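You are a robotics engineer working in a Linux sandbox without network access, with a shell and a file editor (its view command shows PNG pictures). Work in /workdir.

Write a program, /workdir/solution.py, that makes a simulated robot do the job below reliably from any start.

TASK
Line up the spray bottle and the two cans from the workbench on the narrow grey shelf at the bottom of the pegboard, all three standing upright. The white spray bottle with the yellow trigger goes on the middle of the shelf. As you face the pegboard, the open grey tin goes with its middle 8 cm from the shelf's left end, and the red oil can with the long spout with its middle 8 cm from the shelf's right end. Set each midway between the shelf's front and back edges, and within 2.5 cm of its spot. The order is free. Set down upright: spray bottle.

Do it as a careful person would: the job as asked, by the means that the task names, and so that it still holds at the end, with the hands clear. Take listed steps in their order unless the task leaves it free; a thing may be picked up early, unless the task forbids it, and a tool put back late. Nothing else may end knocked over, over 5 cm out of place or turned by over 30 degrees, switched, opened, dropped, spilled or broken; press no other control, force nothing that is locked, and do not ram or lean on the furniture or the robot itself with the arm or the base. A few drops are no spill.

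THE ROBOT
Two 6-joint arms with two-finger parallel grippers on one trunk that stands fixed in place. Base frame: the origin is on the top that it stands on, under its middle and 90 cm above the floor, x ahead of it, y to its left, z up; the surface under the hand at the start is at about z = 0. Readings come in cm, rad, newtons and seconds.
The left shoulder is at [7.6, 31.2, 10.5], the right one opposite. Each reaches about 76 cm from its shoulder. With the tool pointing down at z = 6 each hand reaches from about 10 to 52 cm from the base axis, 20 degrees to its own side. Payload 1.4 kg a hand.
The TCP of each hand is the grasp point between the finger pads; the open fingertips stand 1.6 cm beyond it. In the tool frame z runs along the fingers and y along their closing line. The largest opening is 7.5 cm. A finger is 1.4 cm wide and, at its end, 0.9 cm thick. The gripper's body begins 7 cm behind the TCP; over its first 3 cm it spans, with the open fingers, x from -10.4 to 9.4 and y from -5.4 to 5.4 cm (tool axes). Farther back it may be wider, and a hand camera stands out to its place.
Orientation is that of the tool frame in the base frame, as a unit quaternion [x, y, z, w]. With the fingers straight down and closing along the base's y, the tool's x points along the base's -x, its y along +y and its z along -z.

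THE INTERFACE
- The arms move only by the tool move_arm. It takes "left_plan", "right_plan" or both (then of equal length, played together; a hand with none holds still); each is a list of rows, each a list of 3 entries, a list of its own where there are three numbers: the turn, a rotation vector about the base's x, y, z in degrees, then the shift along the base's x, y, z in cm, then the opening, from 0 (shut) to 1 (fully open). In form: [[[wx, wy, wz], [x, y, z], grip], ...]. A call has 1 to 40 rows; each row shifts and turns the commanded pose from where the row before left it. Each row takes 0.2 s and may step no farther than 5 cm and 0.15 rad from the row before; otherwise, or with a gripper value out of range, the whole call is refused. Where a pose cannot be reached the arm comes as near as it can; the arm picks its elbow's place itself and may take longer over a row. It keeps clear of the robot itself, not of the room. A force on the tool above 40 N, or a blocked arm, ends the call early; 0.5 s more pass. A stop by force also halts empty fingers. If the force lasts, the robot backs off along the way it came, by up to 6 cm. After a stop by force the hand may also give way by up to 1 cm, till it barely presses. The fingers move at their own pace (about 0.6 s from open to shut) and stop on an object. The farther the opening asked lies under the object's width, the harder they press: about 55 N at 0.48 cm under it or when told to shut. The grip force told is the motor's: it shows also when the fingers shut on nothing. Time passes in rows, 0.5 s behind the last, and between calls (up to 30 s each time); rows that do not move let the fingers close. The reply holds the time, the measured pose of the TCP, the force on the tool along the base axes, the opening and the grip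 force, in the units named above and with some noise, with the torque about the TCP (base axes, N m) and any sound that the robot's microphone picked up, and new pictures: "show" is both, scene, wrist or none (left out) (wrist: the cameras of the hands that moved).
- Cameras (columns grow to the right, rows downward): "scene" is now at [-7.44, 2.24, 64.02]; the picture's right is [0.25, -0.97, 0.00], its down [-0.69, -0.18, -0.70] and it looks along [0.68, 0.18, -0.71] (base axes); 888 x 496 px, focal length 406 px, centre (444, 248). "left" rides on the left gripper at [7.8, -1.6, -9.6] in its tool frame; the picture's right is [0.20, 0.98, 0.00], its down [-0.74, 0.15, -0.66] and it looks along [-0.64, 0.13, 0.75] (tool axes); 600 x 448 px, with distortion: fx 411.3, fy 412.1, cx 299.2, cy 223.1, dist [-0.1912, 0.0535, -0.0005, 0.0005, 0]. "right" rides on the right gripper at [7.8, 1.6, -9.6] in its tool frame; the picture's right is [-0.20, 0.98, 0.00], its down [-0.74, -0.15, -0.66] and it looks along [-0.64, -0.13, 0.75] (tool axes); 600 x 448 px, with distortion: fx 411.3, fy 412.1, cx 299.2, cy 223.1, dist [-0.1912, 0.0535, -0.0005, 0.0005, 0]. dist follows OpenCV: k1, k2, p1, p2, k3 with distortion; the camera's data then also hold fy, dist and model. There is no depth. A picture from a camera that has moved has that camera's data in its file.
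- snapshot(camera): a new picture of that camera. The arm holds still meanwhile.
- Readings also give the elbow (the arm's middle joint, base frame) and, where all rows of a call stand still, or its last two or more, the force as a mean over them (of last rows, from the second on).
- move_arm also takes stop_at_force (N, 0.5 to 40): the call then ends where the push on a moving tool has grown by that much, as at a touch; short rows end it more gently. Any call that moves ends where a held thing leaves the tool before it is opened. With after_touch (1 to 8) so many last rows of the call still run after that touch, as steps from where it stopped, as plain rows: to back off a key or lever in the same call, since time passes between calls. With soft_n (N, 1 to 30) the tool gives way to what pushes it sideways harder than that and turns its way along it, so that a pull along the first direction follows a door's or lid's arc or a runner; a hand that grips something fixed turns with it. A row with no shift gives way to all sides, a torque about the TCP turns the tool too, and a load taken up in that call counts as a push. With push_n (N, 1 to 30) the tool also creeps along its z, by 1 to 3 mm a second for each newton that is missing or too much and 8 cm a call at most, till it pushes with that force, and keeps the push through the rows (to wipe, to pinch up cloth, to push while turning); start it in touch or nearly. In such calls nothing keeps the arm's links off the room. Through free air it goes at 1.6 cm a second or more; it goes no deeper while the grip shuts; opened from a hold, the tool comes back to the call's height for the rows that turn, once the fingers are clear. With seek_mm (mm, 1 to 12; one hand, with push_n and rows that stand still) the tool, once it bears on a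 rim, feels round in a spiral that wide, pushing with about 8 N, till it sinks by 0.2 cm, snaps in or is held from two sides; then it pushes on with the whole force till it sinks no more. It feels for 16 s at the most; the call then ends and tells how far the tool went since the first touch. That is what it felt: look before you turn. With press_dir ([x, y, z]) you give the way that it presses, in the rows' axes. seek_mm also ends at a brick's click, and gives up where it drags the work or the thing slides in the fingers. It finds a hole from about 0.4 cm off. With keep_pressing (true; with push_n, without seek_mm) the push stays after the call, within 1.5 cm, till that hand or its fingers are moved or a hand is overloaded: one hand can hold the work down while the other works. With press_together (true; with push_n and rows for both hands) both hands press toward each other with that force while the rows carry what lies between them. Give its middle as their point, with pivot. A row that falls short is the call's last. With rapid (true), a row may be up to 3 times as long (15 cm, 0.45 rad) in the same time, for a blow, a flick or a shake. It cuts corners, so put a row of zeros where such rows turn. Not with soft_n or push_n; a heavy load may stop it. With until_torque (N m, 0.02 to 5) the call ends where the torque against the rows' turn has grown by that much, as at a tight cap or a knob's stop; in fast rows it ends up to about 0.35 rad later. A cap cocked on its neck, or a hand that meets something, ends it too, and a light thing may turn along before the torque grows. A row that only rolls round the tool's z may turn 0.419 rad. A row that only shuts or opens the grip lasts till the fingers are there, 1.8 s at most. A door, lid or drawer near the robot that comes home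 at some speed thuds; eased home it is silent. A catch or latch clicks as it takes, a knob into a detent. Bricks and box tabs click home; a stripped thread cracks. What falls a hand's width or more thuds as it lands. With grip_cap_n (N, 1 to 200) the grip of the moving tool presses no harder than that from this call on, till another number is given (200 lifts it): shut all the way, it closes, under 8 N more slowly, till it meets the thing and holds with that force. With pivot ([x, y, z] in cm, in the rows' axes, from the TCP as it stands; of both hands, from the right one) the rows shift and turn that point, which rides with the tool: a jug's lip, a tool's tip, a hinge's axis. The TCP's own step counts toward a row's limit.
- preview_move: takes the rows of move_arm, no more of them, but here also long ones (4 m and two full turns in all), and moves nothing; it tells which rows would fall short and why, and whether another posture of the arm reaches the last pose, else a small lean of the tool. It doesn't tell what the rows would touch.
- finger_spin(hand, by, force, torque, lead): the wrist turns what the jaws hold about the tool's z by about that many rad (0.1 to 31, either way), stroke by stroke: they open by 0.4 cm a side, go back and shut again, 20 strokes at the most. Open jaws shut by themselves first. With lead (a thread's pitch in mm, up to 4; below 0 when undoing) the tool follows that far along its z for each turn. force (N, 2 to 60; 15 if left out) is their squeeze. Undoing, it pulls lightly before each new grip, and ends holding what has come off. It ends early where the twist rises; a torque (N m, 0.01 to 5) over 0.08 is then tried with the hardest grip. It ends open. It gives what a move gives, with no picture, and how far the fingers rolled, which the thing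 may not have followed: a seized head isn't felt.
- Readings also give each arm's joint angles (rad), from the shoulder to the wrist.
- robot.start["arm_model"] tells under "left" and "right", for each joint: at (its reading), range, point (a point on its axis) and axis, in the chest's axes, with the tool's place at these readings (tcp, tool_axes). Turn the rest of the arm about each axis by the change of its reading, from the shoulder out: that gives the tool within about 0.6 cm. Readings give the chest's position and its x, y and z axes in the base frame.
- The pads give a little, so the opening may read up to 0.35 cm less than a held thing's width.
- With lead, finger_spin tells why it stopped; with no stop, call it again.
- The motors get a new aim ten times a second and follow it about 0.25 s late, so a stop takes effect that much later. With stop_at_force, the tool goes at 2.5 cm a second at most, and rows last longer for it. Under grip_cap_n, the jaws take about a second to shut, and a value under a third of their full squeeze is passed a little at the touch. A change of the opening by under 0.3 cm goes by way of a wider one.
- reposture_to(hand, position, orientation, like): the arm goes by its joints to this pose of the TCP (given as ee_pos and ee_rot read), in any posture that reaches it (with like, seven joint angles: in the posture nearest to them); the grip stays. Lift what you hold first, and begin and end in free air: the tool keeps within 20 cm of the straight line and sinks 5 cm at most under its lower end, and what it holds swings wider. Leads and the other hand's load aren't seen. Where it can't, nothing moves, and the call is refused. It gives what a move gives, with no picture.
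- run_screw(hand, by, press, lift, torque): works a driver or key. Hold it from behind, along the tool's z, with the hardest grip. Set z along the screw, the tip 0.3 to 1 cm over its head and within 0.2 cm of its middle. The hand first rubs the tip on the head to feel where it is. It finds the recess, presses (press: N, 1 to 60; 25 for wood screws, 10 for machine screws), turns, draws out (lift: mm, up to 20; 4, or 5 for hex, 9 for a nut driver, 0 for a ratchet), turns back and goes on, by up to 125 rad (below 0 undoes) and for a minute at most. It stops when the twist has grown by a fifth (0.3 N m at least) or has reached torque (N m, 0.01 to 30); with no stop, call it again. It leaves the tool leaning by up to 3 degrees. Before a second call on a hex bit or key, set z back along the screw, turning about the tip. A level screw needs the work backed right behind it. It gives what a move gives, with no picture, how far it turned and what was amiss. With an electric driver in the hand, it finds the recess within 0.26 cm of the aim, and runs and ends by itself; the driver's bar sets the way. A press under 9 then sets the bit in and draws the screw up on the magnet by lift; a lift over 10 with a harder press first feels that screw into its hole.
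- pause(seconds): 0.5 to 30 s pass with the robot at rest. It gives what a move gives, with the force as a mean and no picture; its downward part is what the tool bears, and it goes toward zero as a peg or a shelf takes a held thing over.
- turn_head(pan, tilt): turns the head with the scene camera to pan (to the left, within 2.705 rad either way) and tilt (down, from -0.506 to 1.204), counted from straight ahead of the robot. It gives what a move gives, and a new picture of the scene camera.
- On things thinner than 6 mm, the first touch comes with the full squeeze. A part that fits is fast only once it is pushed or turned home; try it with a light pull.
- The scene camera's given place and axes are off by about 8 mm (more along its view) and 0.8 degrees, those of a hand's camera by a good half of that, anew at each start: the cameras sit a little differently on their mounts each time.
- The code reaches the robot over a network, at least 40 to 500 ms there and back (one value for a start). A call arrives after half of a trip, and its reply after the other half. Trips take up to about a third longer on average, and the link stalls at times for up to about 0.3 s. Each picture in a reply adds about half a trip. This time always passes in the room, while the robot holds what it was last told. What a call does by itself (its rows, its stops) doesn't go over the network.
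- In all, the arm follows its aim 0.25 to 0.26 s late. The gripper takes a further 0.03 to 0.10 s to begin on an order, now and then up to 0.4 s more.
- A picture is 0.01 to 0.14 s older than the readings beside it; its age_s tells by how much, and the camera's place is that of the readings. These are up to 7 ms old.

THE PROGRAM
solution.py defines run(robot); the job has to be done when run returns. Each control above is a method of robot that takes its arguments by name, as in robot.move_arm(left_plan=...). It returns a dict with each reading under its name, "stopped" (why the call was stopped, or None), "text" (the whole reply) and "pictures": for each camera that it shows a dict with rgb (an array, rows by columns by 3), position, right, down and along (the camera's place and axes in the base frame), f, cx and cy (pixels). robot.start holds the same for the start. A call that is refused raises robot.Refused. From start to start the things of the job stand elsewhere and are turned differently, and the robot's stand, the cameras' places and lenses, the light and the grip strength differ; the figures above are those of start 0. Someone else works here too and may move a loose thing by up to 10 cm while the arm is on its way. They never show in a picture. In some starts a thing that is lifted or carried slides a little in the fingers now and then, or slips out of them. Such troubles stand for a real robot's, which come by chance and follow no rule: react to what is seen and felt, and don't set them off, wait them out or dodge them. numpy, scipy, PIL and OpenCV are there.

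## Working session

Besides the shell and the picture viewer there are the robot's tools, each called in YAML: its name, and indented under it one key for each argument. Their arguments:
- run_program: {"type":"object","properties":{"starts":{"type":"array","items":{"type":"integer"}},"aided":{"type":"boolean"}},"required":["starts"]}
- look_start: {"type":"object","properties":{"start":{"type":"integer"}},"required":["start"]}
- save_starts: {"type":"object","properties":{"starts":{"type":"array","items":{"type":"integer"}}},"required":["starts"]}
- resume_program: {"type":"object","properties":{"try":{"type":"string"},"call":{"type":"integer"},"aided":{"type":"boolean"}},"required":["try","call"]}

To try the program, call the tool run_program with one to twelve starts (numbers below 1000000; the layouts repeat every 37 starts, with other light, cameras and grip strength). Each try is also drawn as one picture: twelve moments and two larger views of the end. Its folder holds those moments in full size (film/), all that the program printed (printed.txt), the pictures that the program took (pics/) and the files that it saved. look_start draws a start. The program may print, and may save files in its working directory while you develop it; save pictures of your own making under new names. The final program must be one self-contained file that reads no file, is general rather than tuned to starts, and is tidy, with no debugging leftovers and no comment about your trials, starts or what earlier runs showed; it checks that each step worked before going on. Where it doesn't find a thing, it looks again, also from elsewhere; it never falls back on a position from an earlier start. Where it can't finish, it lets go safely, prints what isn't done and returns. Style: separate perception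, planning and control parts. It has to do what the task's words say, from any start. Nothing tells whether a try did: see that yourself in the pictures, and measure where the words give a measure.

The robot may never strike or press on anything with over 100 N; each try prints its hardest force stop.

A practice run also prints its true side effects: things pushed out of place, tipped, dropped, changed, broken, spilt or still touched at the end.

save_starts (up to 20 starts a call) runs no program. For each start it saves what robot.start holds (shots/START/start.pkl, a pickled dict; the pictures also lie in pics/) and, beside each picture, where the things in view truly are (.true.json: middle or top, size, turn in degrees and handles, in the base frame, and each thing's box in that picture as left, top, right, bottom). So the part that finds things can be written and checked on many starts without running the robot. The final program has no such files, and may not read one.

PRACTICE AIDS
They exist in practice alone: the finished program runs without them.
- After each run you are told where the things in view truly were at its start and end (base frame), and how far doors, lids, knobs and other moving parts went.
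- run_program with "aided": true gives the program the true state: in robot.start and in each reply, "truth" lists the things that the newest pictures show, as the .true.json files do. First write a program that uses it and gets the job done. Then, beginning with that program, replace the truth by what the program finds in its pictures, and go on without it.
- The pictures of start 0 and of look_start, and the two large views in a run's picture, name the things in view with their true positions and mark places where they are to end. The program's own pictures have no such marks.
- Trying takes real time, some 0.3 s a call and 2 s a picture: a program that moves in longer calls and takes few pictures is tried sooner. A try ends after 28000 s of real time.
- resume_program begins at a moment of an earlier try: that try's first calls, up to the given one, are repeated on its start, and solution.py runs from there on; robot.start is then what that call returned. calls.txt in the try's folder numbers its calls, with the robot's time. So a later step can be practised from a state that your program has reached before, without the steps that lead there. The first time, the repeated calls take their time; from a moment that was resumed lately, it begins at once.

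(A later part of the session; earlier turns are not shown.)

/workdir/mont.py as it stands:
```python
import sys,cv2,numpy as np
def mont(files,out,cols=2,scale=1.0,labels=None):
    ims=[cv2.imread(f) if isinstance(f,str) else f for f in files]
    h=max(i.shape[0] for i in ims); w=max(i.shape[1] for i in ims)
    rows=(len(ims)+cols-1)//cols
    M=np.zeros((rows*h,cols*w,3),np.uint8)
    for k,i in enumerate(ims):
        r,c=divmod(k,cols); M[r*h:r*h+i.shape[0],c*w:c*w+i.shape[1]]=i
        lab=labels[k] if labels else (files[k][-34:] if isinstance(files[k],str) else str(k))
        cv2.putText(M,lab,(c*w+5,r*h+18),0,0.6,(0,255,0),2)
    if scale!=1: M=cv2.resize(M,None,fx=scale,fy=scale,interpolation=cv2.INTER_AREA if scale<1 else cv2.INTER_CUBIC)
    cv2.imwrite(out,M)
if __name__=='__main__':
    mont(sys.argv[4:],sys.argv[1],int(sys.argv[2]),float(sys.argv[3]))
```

View /workdir/v/a.png

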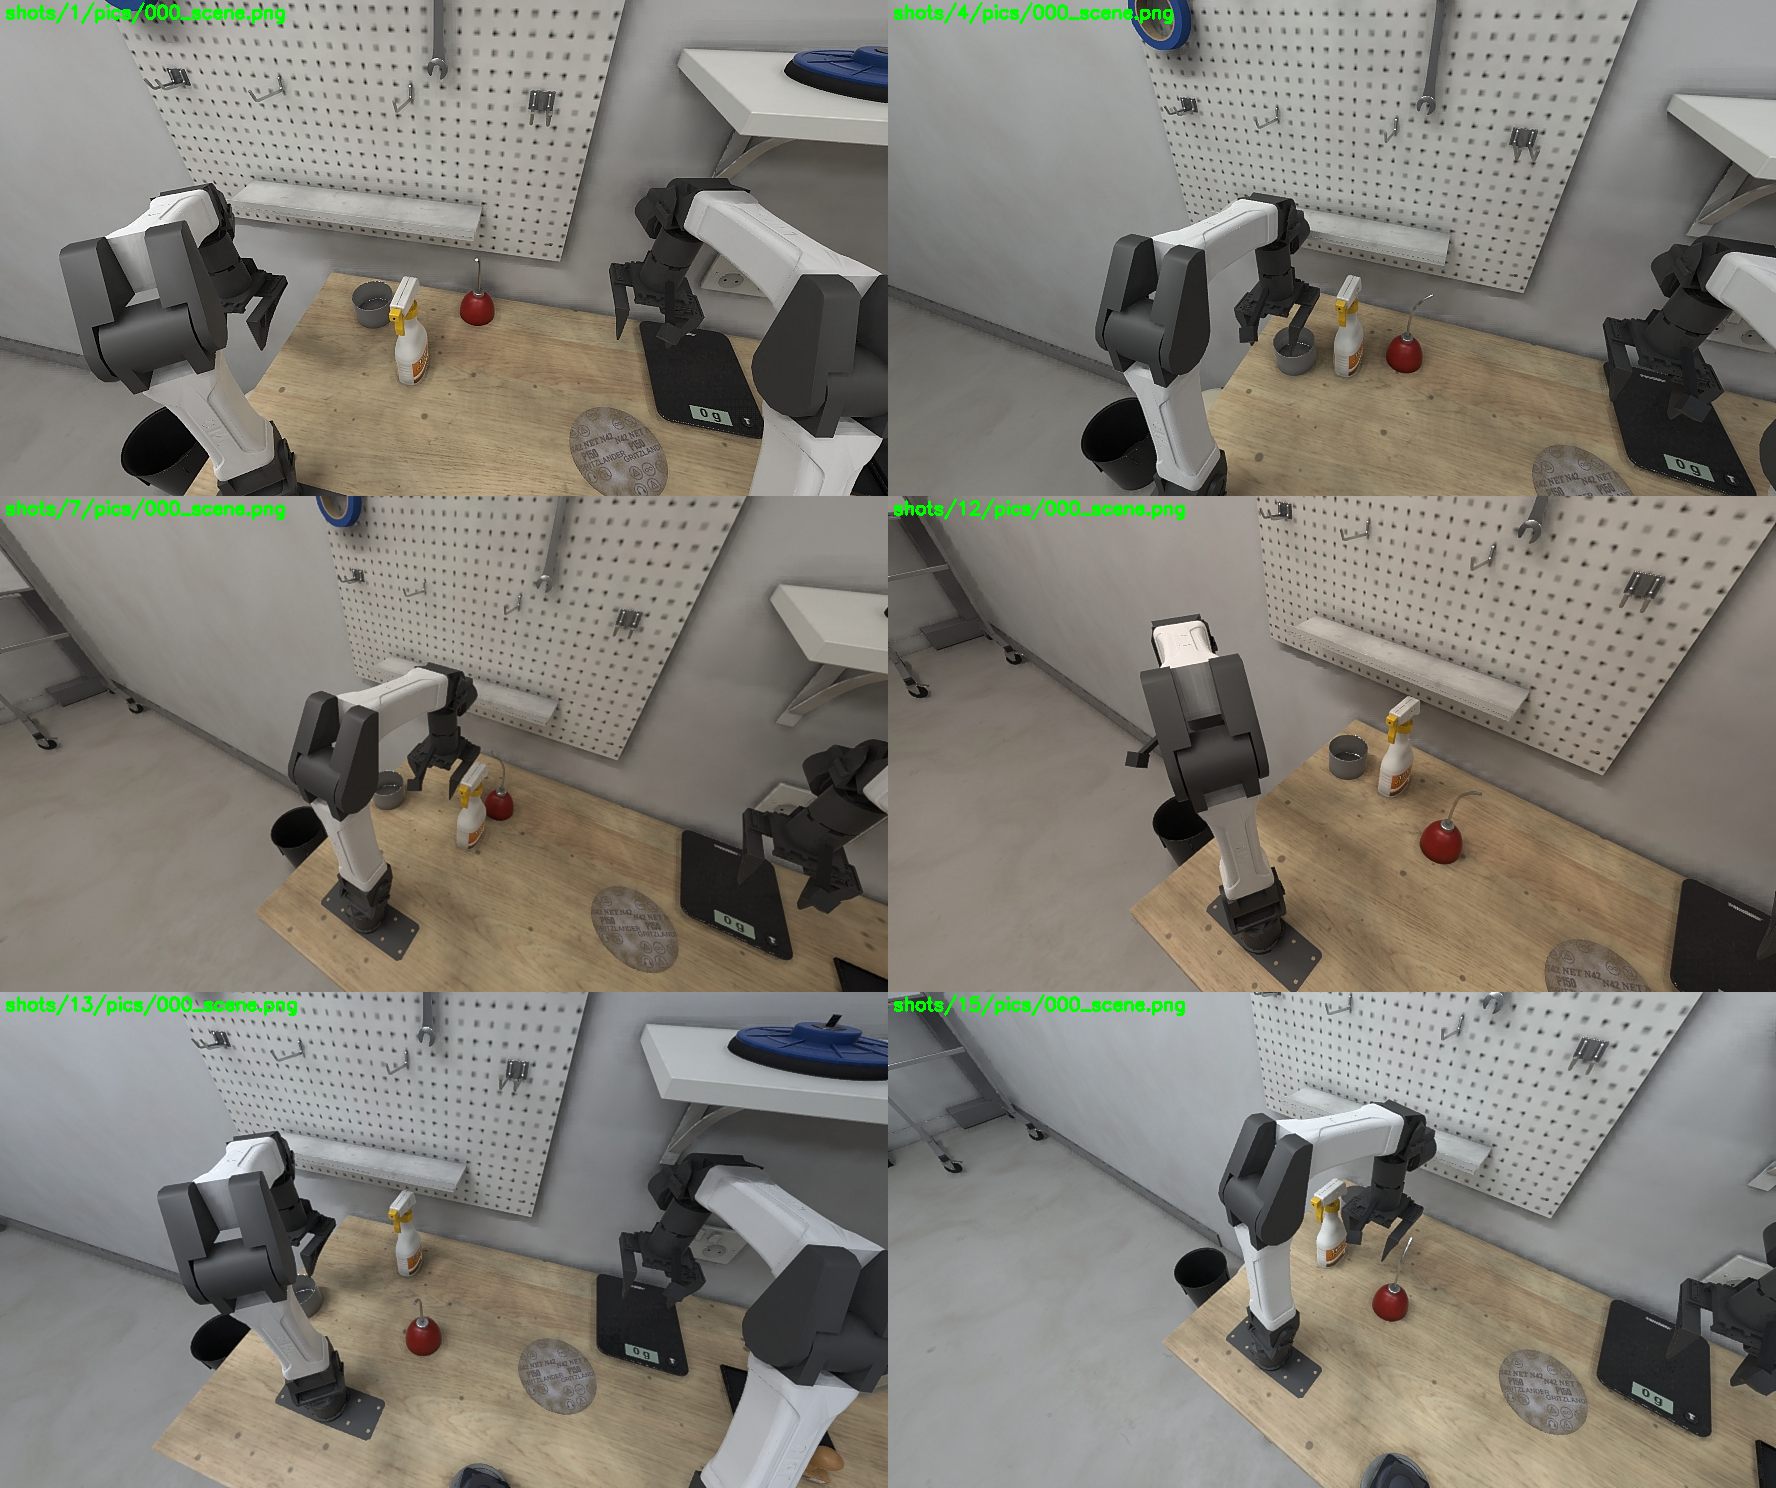

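View /workdir/v/b.png

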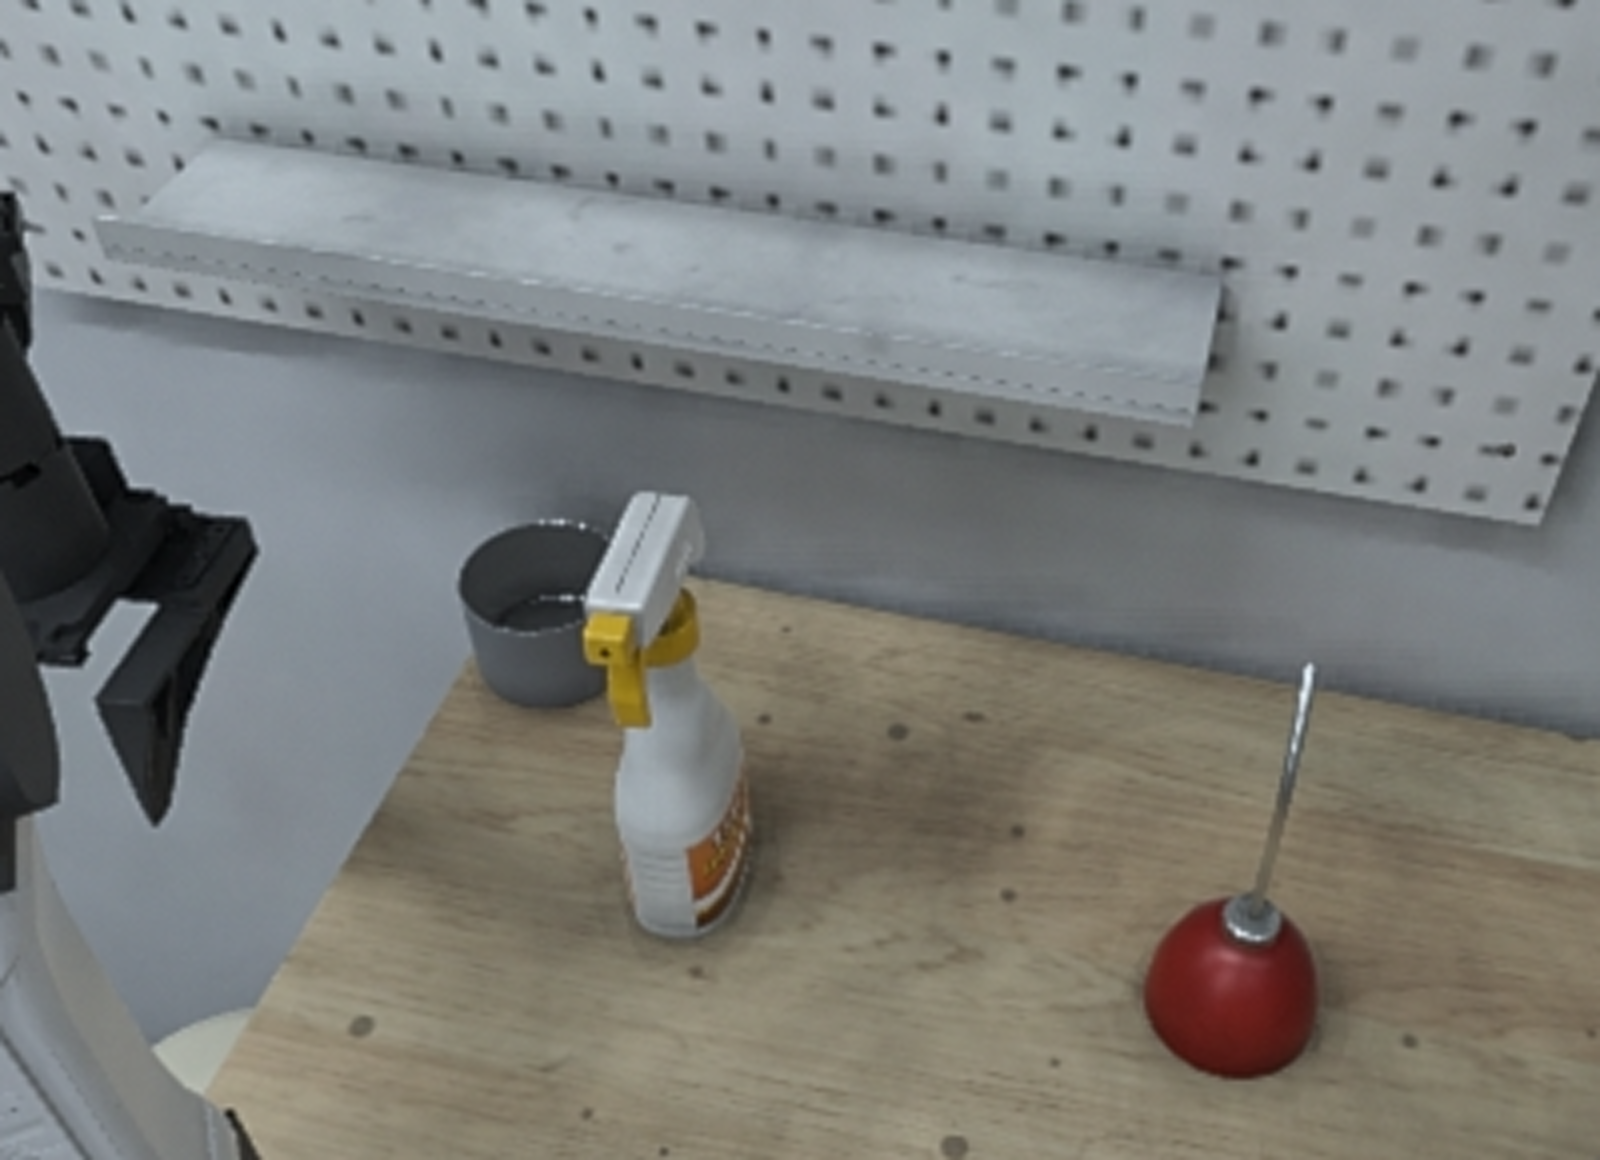

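```bash
cd /workdir; mkdir -p dev; cat > dev/kin.py <<'E'
import numpy as np, pickle, time
from scipy.spatial.transform import Rotation as Rot
def rot(v): return Rot.from_rotvec(v).as_matrix()
def rvec(R): return Rot.from_matrix(R).as_rotvec()
def tool_R(yaw,pitch,roll=0):
    "degrees; pitch below horizontal"
    R0=np.array([[0,0,1],[0,1,0],[-1,0,0.]])
    return rot([0,0,np.radians(yaw)])@rot([0,np.radians(pitch),0])@R0@rot([0,0,np.radians(roll)])
class Kin:
    def __init__(s,start,hand):
        m=start['arm_model'][hand]; c=np.array(start['chest position'])
        k=[0,1,3,4,5,6]; s.k=k
        s.at=np.array(m['at'])[k]; s.rng=np.array(m['range'])[k]; s.pt=np.array(m['point'])[k]+c
        s.ax=np.array(m['axis'])[k]; s.ax/=np.linalg.norm(s.ax,axis=1)[:,None]
        s.p0=np.array(m['tcp'])+c; s.R0=Rot.from_matrix(np.array(m['tool_axes']).T).as_matrix()
    def fk(s,q,full=False):
        R=np.eye(3); t=np.zeros(3); P=[];A=[]
        for i in range(6):
            P.append(R@s.pt[i]+t); A.append(R@s.ax[i])
            r=rot(s.ax[i]*(q[i]-s.at[i])); t=R@(s.pt[i]-r@s.pt[i])+t; R=R@r
        if full: return R@s.p0+t,R@s.R0,np.array(P),np.array(A)
        return R@s.p0+t,R@s.R0
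    def ik(s,p,R,q):
        q=np.array(q,float)
        for it in range(200):
            pp,RR,P,A=s.fk(q,True)
            e=np.r_[p-pp,20*rvec(R@RR.T)]
            if np.linalg.norm(e)<0.01: break
            J=np.vstack([np.cross(A,pp-P).T,20*A.T])
            d=np.linalg.solve(J.T@J+1*np.eye(6),J.T@e); d*=min(1,0.3/np.abs(d).max())
            q=np.clip(q+d,s.rng[:,0],s.rng[:,1])
        return q,np.linalg.norm(e)
class Ex:
    def __init__(s,robot):
        s.r=robot; s.last=robot.start; s.log=[('start',robot.start)]
        s.kin={h:Kin(robot.start,h) for h in('left','right')}
        s.cmd={h:s.pose(h) for h in s.kin}; s.grip={h:1.0 for h in s.kin}
    def pose(s,h): return np.array(s.last[h+'_ee_pos']),Rot.from_quat(s.last[h+'_ee_rot']).as_matrix()
    def q(s,h): return np.array(s.last[h+'_joint angles'])[[0,1,3,4,5,6]]
    def rec(s,tag,r):
        s.last={**s.last,**r}; s.log.append((tag,r)); return r
    def send(s,h,poses,tag='',grip=None,**kw):
        if grip is not None: s.grip[h]=grip
        rows=[]; p0,R0=s.cmd[h]
        for p,R in poses:
            rows.append([np.degrees(rvec(R@R0.T)).tolist(),(p-p0).tolist(),s.grip[h]]); p0,R0=p,R
        show=kw.pop('show',None)
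        for i in range(0,len(rows),40):
            k=dict(kw)
            if show and i+40>=len(rows): k['show']=show
            r=s.rec(tag,s.r.move_arm(**{h+'_plan':rows[i:i+40]},**k))
        s.cmd[h]=(p0,R0); p,R=s.pose(h); pf,Rf=s.kin[h].fk(s.q(h))
        print(tag,h,'t',r['t'],'cmd',p0.round(2),'err',(p-p0).round(2),np.degrees(rvec(R@R0.T)).round(1),'fk',(pf-p).round(2),np.degrees(rvec(Rf@R.T)).round(1),'F',r[h+'_contact_force'],'w',r[h+'_grip_width'],r[h+'_grasp_force'],'q',s.q(h).round(2),r['stopped'])
        if r['stopped']: print(r['text']); s.cmd[h]=(p,R)
        return r
    def line(s,h,p,R=None,step=3,**kw):
        p0,R0=s.cmd[h]; p=np.array(p,float); R=R0 if R is None else R; w=rvec(R@R0.T)
        n=int(max(1,np.ceil(np.linalg.norm(p-p0)/step),np.ceil(np.linalg.norm(w)/0.12)))
        return s.send(h,[(p0+(p-p0)*k/n,rot(w*k/n)@R0) for k in range(1,n+1)],**kw)
    def save(s):
        pickle.dump(s.log,open('log.pkl','wb'))
E
cat > dev/e1.py <<'E'
def run(robot):
    e=Ex(robot)
    try:
        import os,sys; print(os.getcwd(),os.listdir('.'),sys.path, [m for m in dir(robot) if m[0]!='_'])
        e.line('right',[30,-25,25],tag='up')
        e.line('right',[25,-8,35],tool_R(90,20),tag='r1')
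        e.rec('h',robot.turn_head(pan=-0.5,tilt=0.8)); print(e.last['text'])
        e.line('right',[25,-8,35],tool_R(90,20,90),tag='r2',show='scene')
        e.line('right',[25,-8,35],tool_R(90,20,-90),tag='r3',show='scene')
        e.line('right',[25,-8,35],tool_R(90,20,0),tag='r4',grip=0,show='both')
        e.rec('h',robot.turn_head(pan=0.45,tilt=0.3))
        e.rec('h',robot.turn_head(pan=1.5,tilt=1.2))
        e.rec('h',robot.turn_head(pan=2.7,tilt=1.0))
        e.rec('h',robot.turn_head(pan=-1.5,tilt=1.2))
        e.rec('h',robot.turn_head(pan=0.5,tilt=0.7))
        e.line('left',[24,46,30],tag='lup')
        e.line('left',[32,40,36],tool_R(10,30),tag='l1',show='both')
        e.line('left',[38,32,36],tool_R(0,30),tag='l2',show='both')
        e.line('left',[38,32,36],tool_R(0,10),tag='l3',show='both')
        e.line('left',[36,32,36],tool_R(0,55),tag='l4',show='both')
        print(robot.preview_move(left_plan=[[[0,0,0],[40,0,0],1]]))
        print(e.last['text'])
    finally: e.save()
E
cat dev/kin.py dev/e1.py > solution.py
python3 -c "
import sys; sys.path.insert(0,'dev')
from kin import *
s=pickle.load(open('shots/0/start.pkl','rb'))
k=Kin(s,'right'); print(k.fk(k.at))
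for r in (0,90,-90): print(k.ik(np.array([25,-8,35.]),tool_R(90,20,r),k.at))
k=Kin(s,'left')
p,R,P,A=k.fk(np.array([0,0,0,0,np.pi/2,0]),True); print(p,R.round(3),P.round(2),A.round(3),sep='\n')
k=Kin(s,'right')
p,R,P,A=k.fk(np.array([0,0,0,0,np.pi/2,0]),True); print(p,R.round(3),P.round(2),A.round(3),sep='\n')
"
```

```text
(array([ 30.92, -29.74,  12.59]), array([[-0.9999616 ,  0.00248519,  0.008404  ],
       [ 0.00251459,  0.99999075,  0.00348934],
       [-0.00839525,  0.00351034, -0.9999586 ]]))
(array([ 0.3926866 , -0.29579424,  1.51197642,  1.11500905,  0.51925797,
       -0.69033401]), np.float64(0.005418215426683319))
(array([ 0.26554323, -0.19554725,  1.58755532,  1.12511648,  0.43518171,
        0.67150609]), np.float64(0.002852978827064389))
(array([ 0.4144166 , -0.53989807,  1.83369252,  1.01046691,  0.53554743,
       -2.05949   ]), np.float64(3.4993321616802793))
[ 6.40820628 30.00850961 85.4459198 ]
[[ 1. -0. -0.]
 [ 0.  1.  0.]
 [ 0. -0.  1.]]
[[ 6.01 30.01  6.43]
 [ 8.01 30.01 10.52]
 [ 8.01 30.01 36.92]
 [ 2.01 30.01 61.41]
 [-1.94 30.01 68.81]
 [ 2.01 30.01 72.34]]
[[ 0.  0. -1.]
 [ 0.  1.  0.]
 [ 0.  1.  0.]
 [ 0.  1.  0.]
 [-1.  0.  0.]
 [ 0. -0. -1.]]
[  6.39670436 -29.98755788  85.45811957]
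[[ 1. -0. -0.]
 [ 0.  1. -0.]
 [ 0.  0.  1.]]
[[  6.01 -29.99   6.43]
 [  8.01 -29.99  10.52]
 [  8.01 -29.98  36.93]
 [  2.01 -29.99  61.42]
 [ -1.95 -29.99  68.83]
 [  2.   -29.99  72.35]]
[[ 0.  0.  1.]
 [ 0.  1.  0.]
 [ 0.  1. -0.]
 [ 0.  1.  0.]
 [ 1. -0.  0.]
 [-0. -0.  1.]]
```

```bash
cd /workdir; sed -i 's/tool_R(90,20,-90)/tool_R(90,20,-60)/' dev/e1.py; cat dev/kin.py dev/e1.py > solution.py
```

```text
(no output)
```

run_program:
  starts: [0]
  aided: true

```text
start 0: the program ran to its end; ended at 41 s after 17 calls; force stops 0; side effects: none; picture: runs/003_start0/film.png
truly, at the start (base frame, cm): degreaser spray bottle middle [33.8, 23.0, 11.2], turned 5.0 degrees; pegboard shelf top [47.7, 27.0, 25.8], turned -90.0 degrees; nut tin middle [46.8, 35.2, 3.0], turned 96.0 degrees; oil can middle [33.8, -3.0, 9.4], turned -1.0 degrees; clogged sanding disc middle [25.0, -24.5, 0.1], turned -60.0 degrees; bench scale middle [42.3, -40.0, 0.9], turned -90.0 degrees; bench scale tare button middle [33.7, -45.5, 1.9], slid to -0.0 (shut 0.0, open 0.2); degreaser spray bottle trigger middle [30.7, 22.7, 18.0], turned to -0.0 degrees (shut 0.0, open 20.0); ink pad lid middle [31.6, -58.9, 0.2], turned to 180.0 degrees (shut 0.0, open 180.0)
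truly, at the end (base frame, cm): degreaser spray bottle middle [33.8, 23.0, 11.2], turned 5.0 degrees; pegboard shelf top [47.7, 27.0, 25.8], turned -90.0 degrees; nut tin middle [46.8, 35.2, 3.0], turned 96.0 degrees; oil can middle [33.8, -3.0, 9.4], turned -1.0 degrees; degreaser spray bottle trigger middle [30.7, 22.7, 18.0], turned to -0.0 degrees (shut 0.0, open 20.0); clogged sanding disc middle [25.0, -24.5, 0.1], turned -60.0 degrees; spanner middle [50.8, 10.6, 57.2], turned 168.0 degrees; bench scale middle [42.3, -40.0, 0.9], turned -90.0 degrees
truly, parts that move: bench scale tare button slides from 0 (shut) to 2 (open) mm: -0 at the start, -0 to -0 on the way, -0 at the end; degreaser spray bottle trigger turns from 0 (shut) to 20 (open) degrees: -0 at the start, -0 to -0 on the way, -0 at the end; ink pad lid turns from 0 (shut) to 180 (open) degrees: 180 at the start, 180 to 180 on the way, 180 at the end
-0.06 -12.  ] [-0.2 -0.6  0.2] fk [0.02 0.05 0.07] [ 0.  -0.1  0.1] F [-1.1, 1.5, -1.3] w 7.52 0.0 q [-0.08 -0.22  1.62  1.11  1.52 -0.06] None
{'stopped': None, 'text': "left hand would fall short: row 1 (row 1: the arm can't take that pose from this posture; short by 20.5 cm and 0.0 rad; no clear posture reaches the last pose from here)", 'left hand would fall short': "row 1 (row 1: the arm can't take that pose from this posture; short by 20.5 cm and 0.0 rad; no clear posture reaches the last pose from here)", 'truth': [{'name': 'degreaser spray bottle', 'centre': [33.8, 23.0, 11.2], 'size': [9.9, 5.2, 22.5], 'yaw': 5.0, 'tilt': 0, 'foot_top_z': [0.0, 22.5]}, {'name': 'pegboard shelf', 'top': [47.7, 27.0, 25.8], 'size': [47.2, 9.0], 'yaw': -90.0}, {'name': 'nut tin', 'centre': [46.8, 35.2, 3.0], 'size': [8.6, 8.6, 6.0], 'yaw': 96.0, 'tilt': 0,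 'foot_top_z': [0.0, 6.0]}, {'name': 'oil can', 'centre': [33.8, -3.0, 9.4], 'size': [7.9, 7.8, 18.9], 'yaw': -1.0, 'tilt': 0, 'foot_top_z': [0.0, 18.9]}, {'name': 'degreaser spray bottle trigger', 'centre': [30.7, 22.7, 18.0], 'handles': [[30.0, 22.6, 17.5]], 'moves': 'turns', 'axis': [0.08, -1.0, 0.0], 'pivot': [31.1, 22.7, 20.3], 'now': -0.0, 'shut_open': [0.0, 20.0]}, {'name': 'clogged sanding disc', 'centre': [25.0, -24.5, 0.1], 'size': [15.0, 15.0, 0.1], 'yaw': -60.0, 'tilt': 180, 'foot_top_z': [0.0, 0.1]}, {'name': 'spanner', 'centre': [50.8, 10.6, 57.2], 'size': [17.4, 3.0, 0.9], 'yaw': 168.0, 'tilt': 93, 'foot_top_z': [48.5, 65.9], 'handles': [[50.8, 10.5, 57.1]]}, {'name': 'bench scale', 'centre': [42.3, -40.0, 0.9], 'size': [17.0, 22.0, 1.8], 'yaw': -90.0, 'tilt': 0, 'foot_top_z': [0.0, 1.8]}], 'pictures': {}}
t: 40.8
left_ee_pos: [35.94, 31.94, 24.0]
left_ee_rot: [-0.002, 0.952, -0.001, 0.306]
left_contact_force: [-1.1, 1.5, -1.3]
left_ft_torque: [-0.01, -0.03, -0.02]
left_grip_width: 7.52
left_grasp_force: 0.0
left_joint angles: [-0.084, -0.215, 0.0, 1.625, 1.11, 1.522, -0.063]
left_elbow: [2.56, 29.96, 36.54]
right_ee_pos: [25.58, -10.51, 28.23]
right_ee_rot: [0.582, -0.575, -0.405, -0.41]
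right_contact_force: [-0.7, 1.0, 0.1]
right_ft_torque: [-0.01, -0.06, 0.0]
right_grip_width: 0.0
right_grasp_force: 42.5
right_joint angles: [0.265, -0.379, 0.0, 1.829, 1.058, 0.431, -0.902]
right_elbow: [-1.51, -32.37, 35.11]
left joints allow a turn about the tool's z of: [2.094, -2.269]
chest position: [0.01, 0.01, 10.52]
chest axes: [[1.0, 0.0, 0.0], [0.0, 1.0, 0.0], [0.0, 0.0, 1.0]]
head pan, tilt: [0.497, 0.7]
```

```bash
cd /workdir; ls -R runs/003_start0 | head -90; cut -c1-600 runs/003_start0/printed.txt | head -60; cat runs/003_start0/calls.txt | cut -c1-200
```

```text
runs/003_start0:
calls.txt
film
film.png
log.pkl
pics
printed.txt
solution.py

runs/003_start0/film:
00_0s.png
01_5s.png
02_11s.png
03_16s.png
04_18s.png
05_22s.png
06_25s.png
07_31s.png
08_35s.png
09_37s.png
10_41s.png
11_41s.png

runs/003_start0/pics:
000_left.json
000_left.png
000_right.json
000_right.png
000_scene.json
000_scene.png
004_scene.json
004_scene.png
005_scene.json
005_scene.png
006_scene.json
006_scene.png
007_right.json
007_right.png
007_scene.json
007_scene.png
008_scene.json
008_scene.png
009_scene.json
009_scene.png
010_scene.json
010_scene.png
011_scene.json
011_scene.png
012_scene.json
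012_scene.png
014_left.json
014_left.png
014_scene.json
014_scene.png
015_left.json
015_left.png
015_scene.json
015_scene.png
016_left.json
016_left.png
016_scene.json
016_scene.png
017_left.json
017_left.png
017_scene.json
017_scene.png
up right t 1.3 cmd [ 30. -25.  25.] err [ 1.66 -2.36 -7.06] [ 0.2 -3.   0.2] fk [0.02 0.02 0.06] [ 0.1 -0.1  0. ] F [-2.6, -0.5, -2.9] w 7.5 0.0 q [0.09 0.08 1.52 1.48 1.57 0.08] None
r1 right t 5.2 cmd [25. -8. 35.] err [ 0.37 -2.66 -6.95] [ 0.   0.4 -0.7] fk [0.04 0.03 0.  ] [-0.   0.   0.1] F [-1.8, 0.7, -3.9] w 7.5 0.1 q [ 0.26 -0.39  1.84  1.05  0.44 -0.88] None
t: 6.9
left_ee_pos: [23.88, 46.17, 12.56]
left_ee_rot: [-0.002, 1.0, -0.001, 0.002]
left_contact_force: [0.2, 0.1, 0.5]
left_ft_torque: [-0.01, -0.01, 0.0]
left_grip_width: 7.52
left_grasp_force: 0.0
left_joint angles: [-0.63, 0.01, 0.0, 1.813, 1.316, 1.567, -0.627]
left_elbow: [7.97, 31.14, 36.79]
right_ee_pos: [25.33, -10.65, 28.04]
right_ee_rot: [-0.575, 0.583, 0.406, 0.406]
right_contact_force: [0.6, -1.1, 2.7]
right_ft_torque: [-0.06, 0.05, -0.03]
right_grip_width: 7.5
right_grasp_force: 0.0
right_joint angles: [0.265, -0.393, 0.0, 1.845, 1.049, 0.438, -0.874]
right_elbow: [-2.13, -32.23, 34.78]
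chest position: [0.01, 0.01, 10.52]
chest axes: [[1.0, 0.0, 0.0], [0.0, 1.0, 0.0], [0.0, 0.0, 1.0]]
head pan, tilt: [-0.499, 0.799]
r2 right t 10.5 cmd [25. -8. 35.] err [ 0.47 -2.53 -6.93] [-0.4 -0.7 -0.4] fk [0.01 0.01 0.05] [ 0.  0. -0.] F [1.0, -0.5, 2.0] w 7.5 0.2 q [ 0.16 -0.23  1.86  1.07  0.39  0.45] None
r3 right t 15.8 cmd [25. -8. 35.] err [ 0.53 -2.53 -6.8 ] [0.1 0.3 0.3] fk [-0.   -0.   -0.03] [0.  0.1 0.1] F [1.1, 1.4, 0.1] w 7.5 0.0 q [ 0.28 -0.54  2.    1.04  0.44 -1.93] None
r4 right t 18.4 cmd [25. -8. 35.] err [ 0.56 -2.51 -6.78] [ 0.3 -0.6  0.3] fk [ 0.01 -0.01  0.01] [ 0.  -0.  -0.2] F [-2.0, 0.9, -1.8] w 0.0 42.1 q [ 0.26 -0.38  1.83  1.06  0.43 -0.9 ] None
lup left t 32.5 cmd [24. 46. 30.] err [ -0.02   0.09 -12.08] [ 0.1 -0.1 -0.2] fk [ 0.01 -0.01  0.02] [-0.  0. -0.] F [-2.5, -1.6, -0.9] w 7.52 0.1 q [-0.62  0.03  1.58  1.53  1.57 -0.62] None
l1 left t 35.1 cmd [32. 40. 36.] err [ -0.14   0.13 -12.06] [ 0.1  0.2 -0.1] fk [ 0.01  0.03 -0.01] [-0.1  0.1  0.1] F [0.9, 1.1, 3.8] w 7.52 0.0 q [-0.52 -0.65  2.12  0.66  1.27 -0.18] None
l2 left t 37.0 cmd [38. 32. 36.] err [  0.05  -0.09 -12.24] [ 0.1  0.1 -0.4] fk [-0.01  0.   -0.04] [0.  0.1 0. ] F [-1.2, -1.0, -2.8] w 7.52 0.0 q [-0.1  -0.51  2.08  0.53  1.48 -0.05] None
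l3 left t 38.5 cmd [38. 32. 36.] err [ -0.04   0.12 -12.09] [0.5 0.4 0.1] fk [-0.   -0.03  0.07] [ 0.  -0.1  0. ] F [1.7, -0.1, 2.2] w 7.52 0.1 q [-0.12 -0.74  2.45  0.04  1.46 -0.03] None
l4 left t 40.8 cmd [36. 32. 36.] err [ -0.06  -0.06 -12.  ] [-0.2 -0.6  0.2] fk [0.02 0.05 0.07] [ 0.  -0.1  0.1] F [-1.1, 1.5, -1.3] w 7.52 0.0 q [-0.08 -0.22  1.62  1.11  1.52 -0.06] None
{'stopped': None, 'text': "left hand would fall short: row 1 (row 1: the arm can't take that pose from this posture; short by 20.5 cm and 0.0 rad; no clear posture reaches the last pose from here)", 'left hand would fall short': "row 1 (row 1: the arm can't take that pose from this posture; short by 20.5 cm and 0.0 rad; no clear posture reaches the last pose from here)", 'truth': [{'name': 'degreaser spray bottle', 'centre': [33.8, 23.0, 11.2], 'size': [9.9, 5.2, 22.5], 'yaw': 5.0, 'tilt': 0, 'foot_top_z': [0.0, 22.5]}, {'name': 'pegboard shelf', 'top': [47.7, 27.0, 25.8], 'size': [47.2, 9.0],
t: 40.8
left_ee_pos: [35.94, 31.94, 24.0]
left_ee_rot: [-0.002, 0.952, -0.001, 0.306]
left_contact_force: [-1.1, 1.5, -1.3]
left_ft_torque: [-0.01, -0.03, -0.02]
left_grip_width: 7.52
left_grasp_force: 0.0
left_joint angles: [-0.084, -0.215, 0.0, 1.625, 1.11, 1.522, -0.063]
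left_elbow: [2.56, 29.96, 36.54]
right_ee_pos: [25.58, -10.51, 28.23]
right_ee_rot: [0.582, -0.575, -0.405, -0.41]
right_contact_force: [-0.7, 1.0, 0.1]
right_ft_torque: [-0.01, -0.06, 0.0]
right_grip_width: 0.0
right_grasp_force: 42.5
right_joint angles: [0.265, -0.379, 0.0, 1.829, 1.058, 0.431, -0.902]
right_elbow: [-1.51, -32.37, 35.11]
left joints allow a turn about the tool's z of: [2.094, -2.269]
chest position: [0.01, 0.01, 10.52]
chest axes: [[1.0, 0.0, 0.0], [0.0, 1.0, 0.0], [0.0, 0.0, 1.0]]
head pan, tilt: [0.497, 0.7]
1 1.3 s move_arm
2 5.2 s move_arm
3 6.9 s turn_head
4 10.5 s move_arm
5 15.8 s move_arm
6 18.4 s move_arm
7 20.4 s turn_head
8 22.4 s turn_head
9 24.5 s turn_head
10 28.6 s turn_head
11 31.3 s turn_head
12 32.5 s move_arm
13 35.1 s move_arm
14 37.0 s move_arm
15 38.5 s move_arm
16 40.8 s move_arm
17 41.3 s preview_move
```

View /workdir/runs/003_start0/film.png

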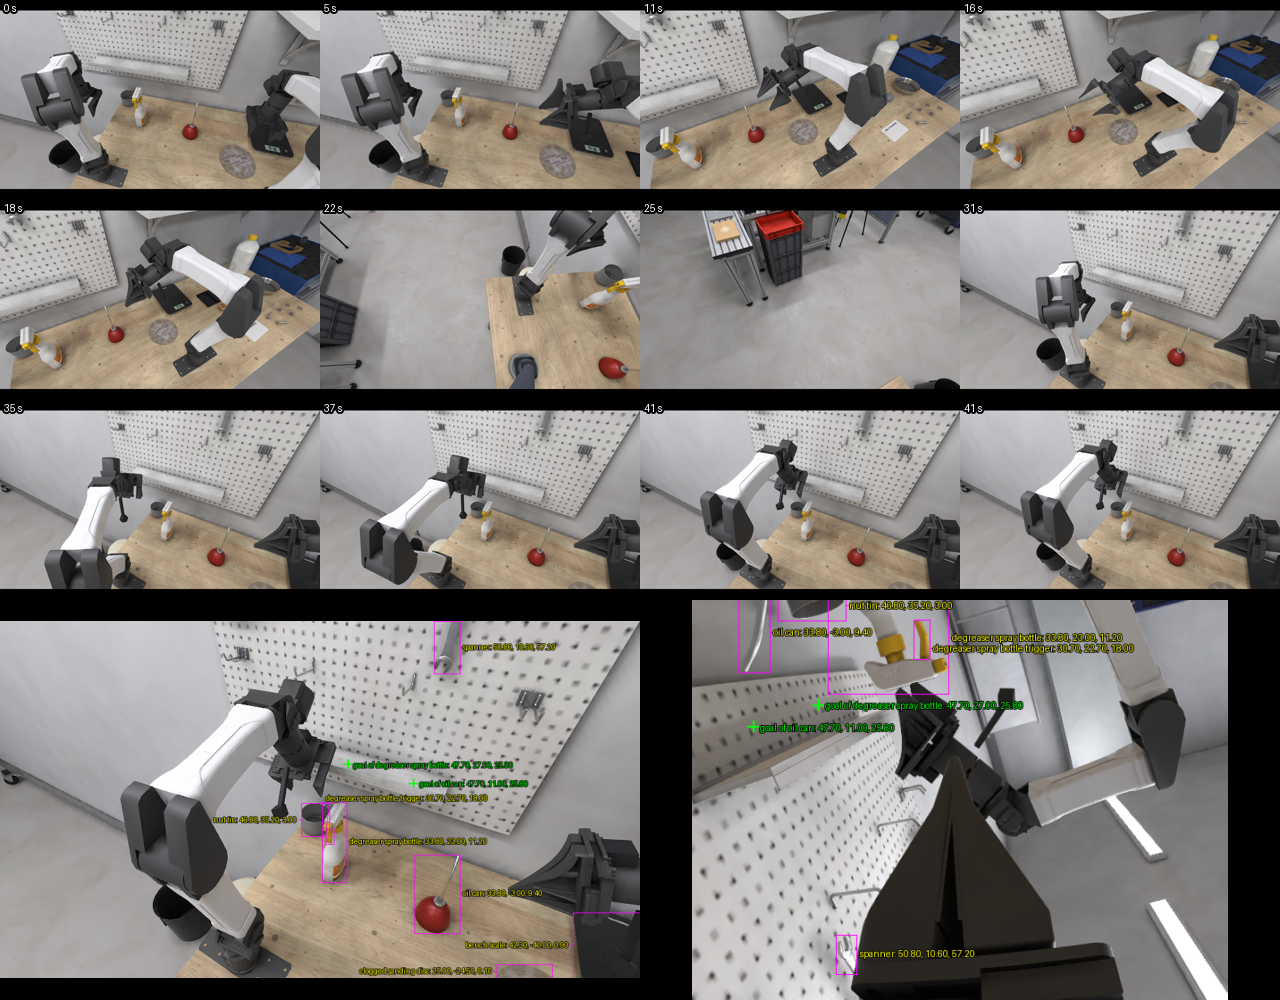

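```bash
cd /workdir; P=runs/003_start0/pics; python3 mont.py v/a.png 2 1 $P/{004,005,007,008,009,011}_scene.png;  python3 mont.py v/b.png 3 1 $P/{014,015,016,017}_left.png $P/007_right.png
```

```text
(no output)
```

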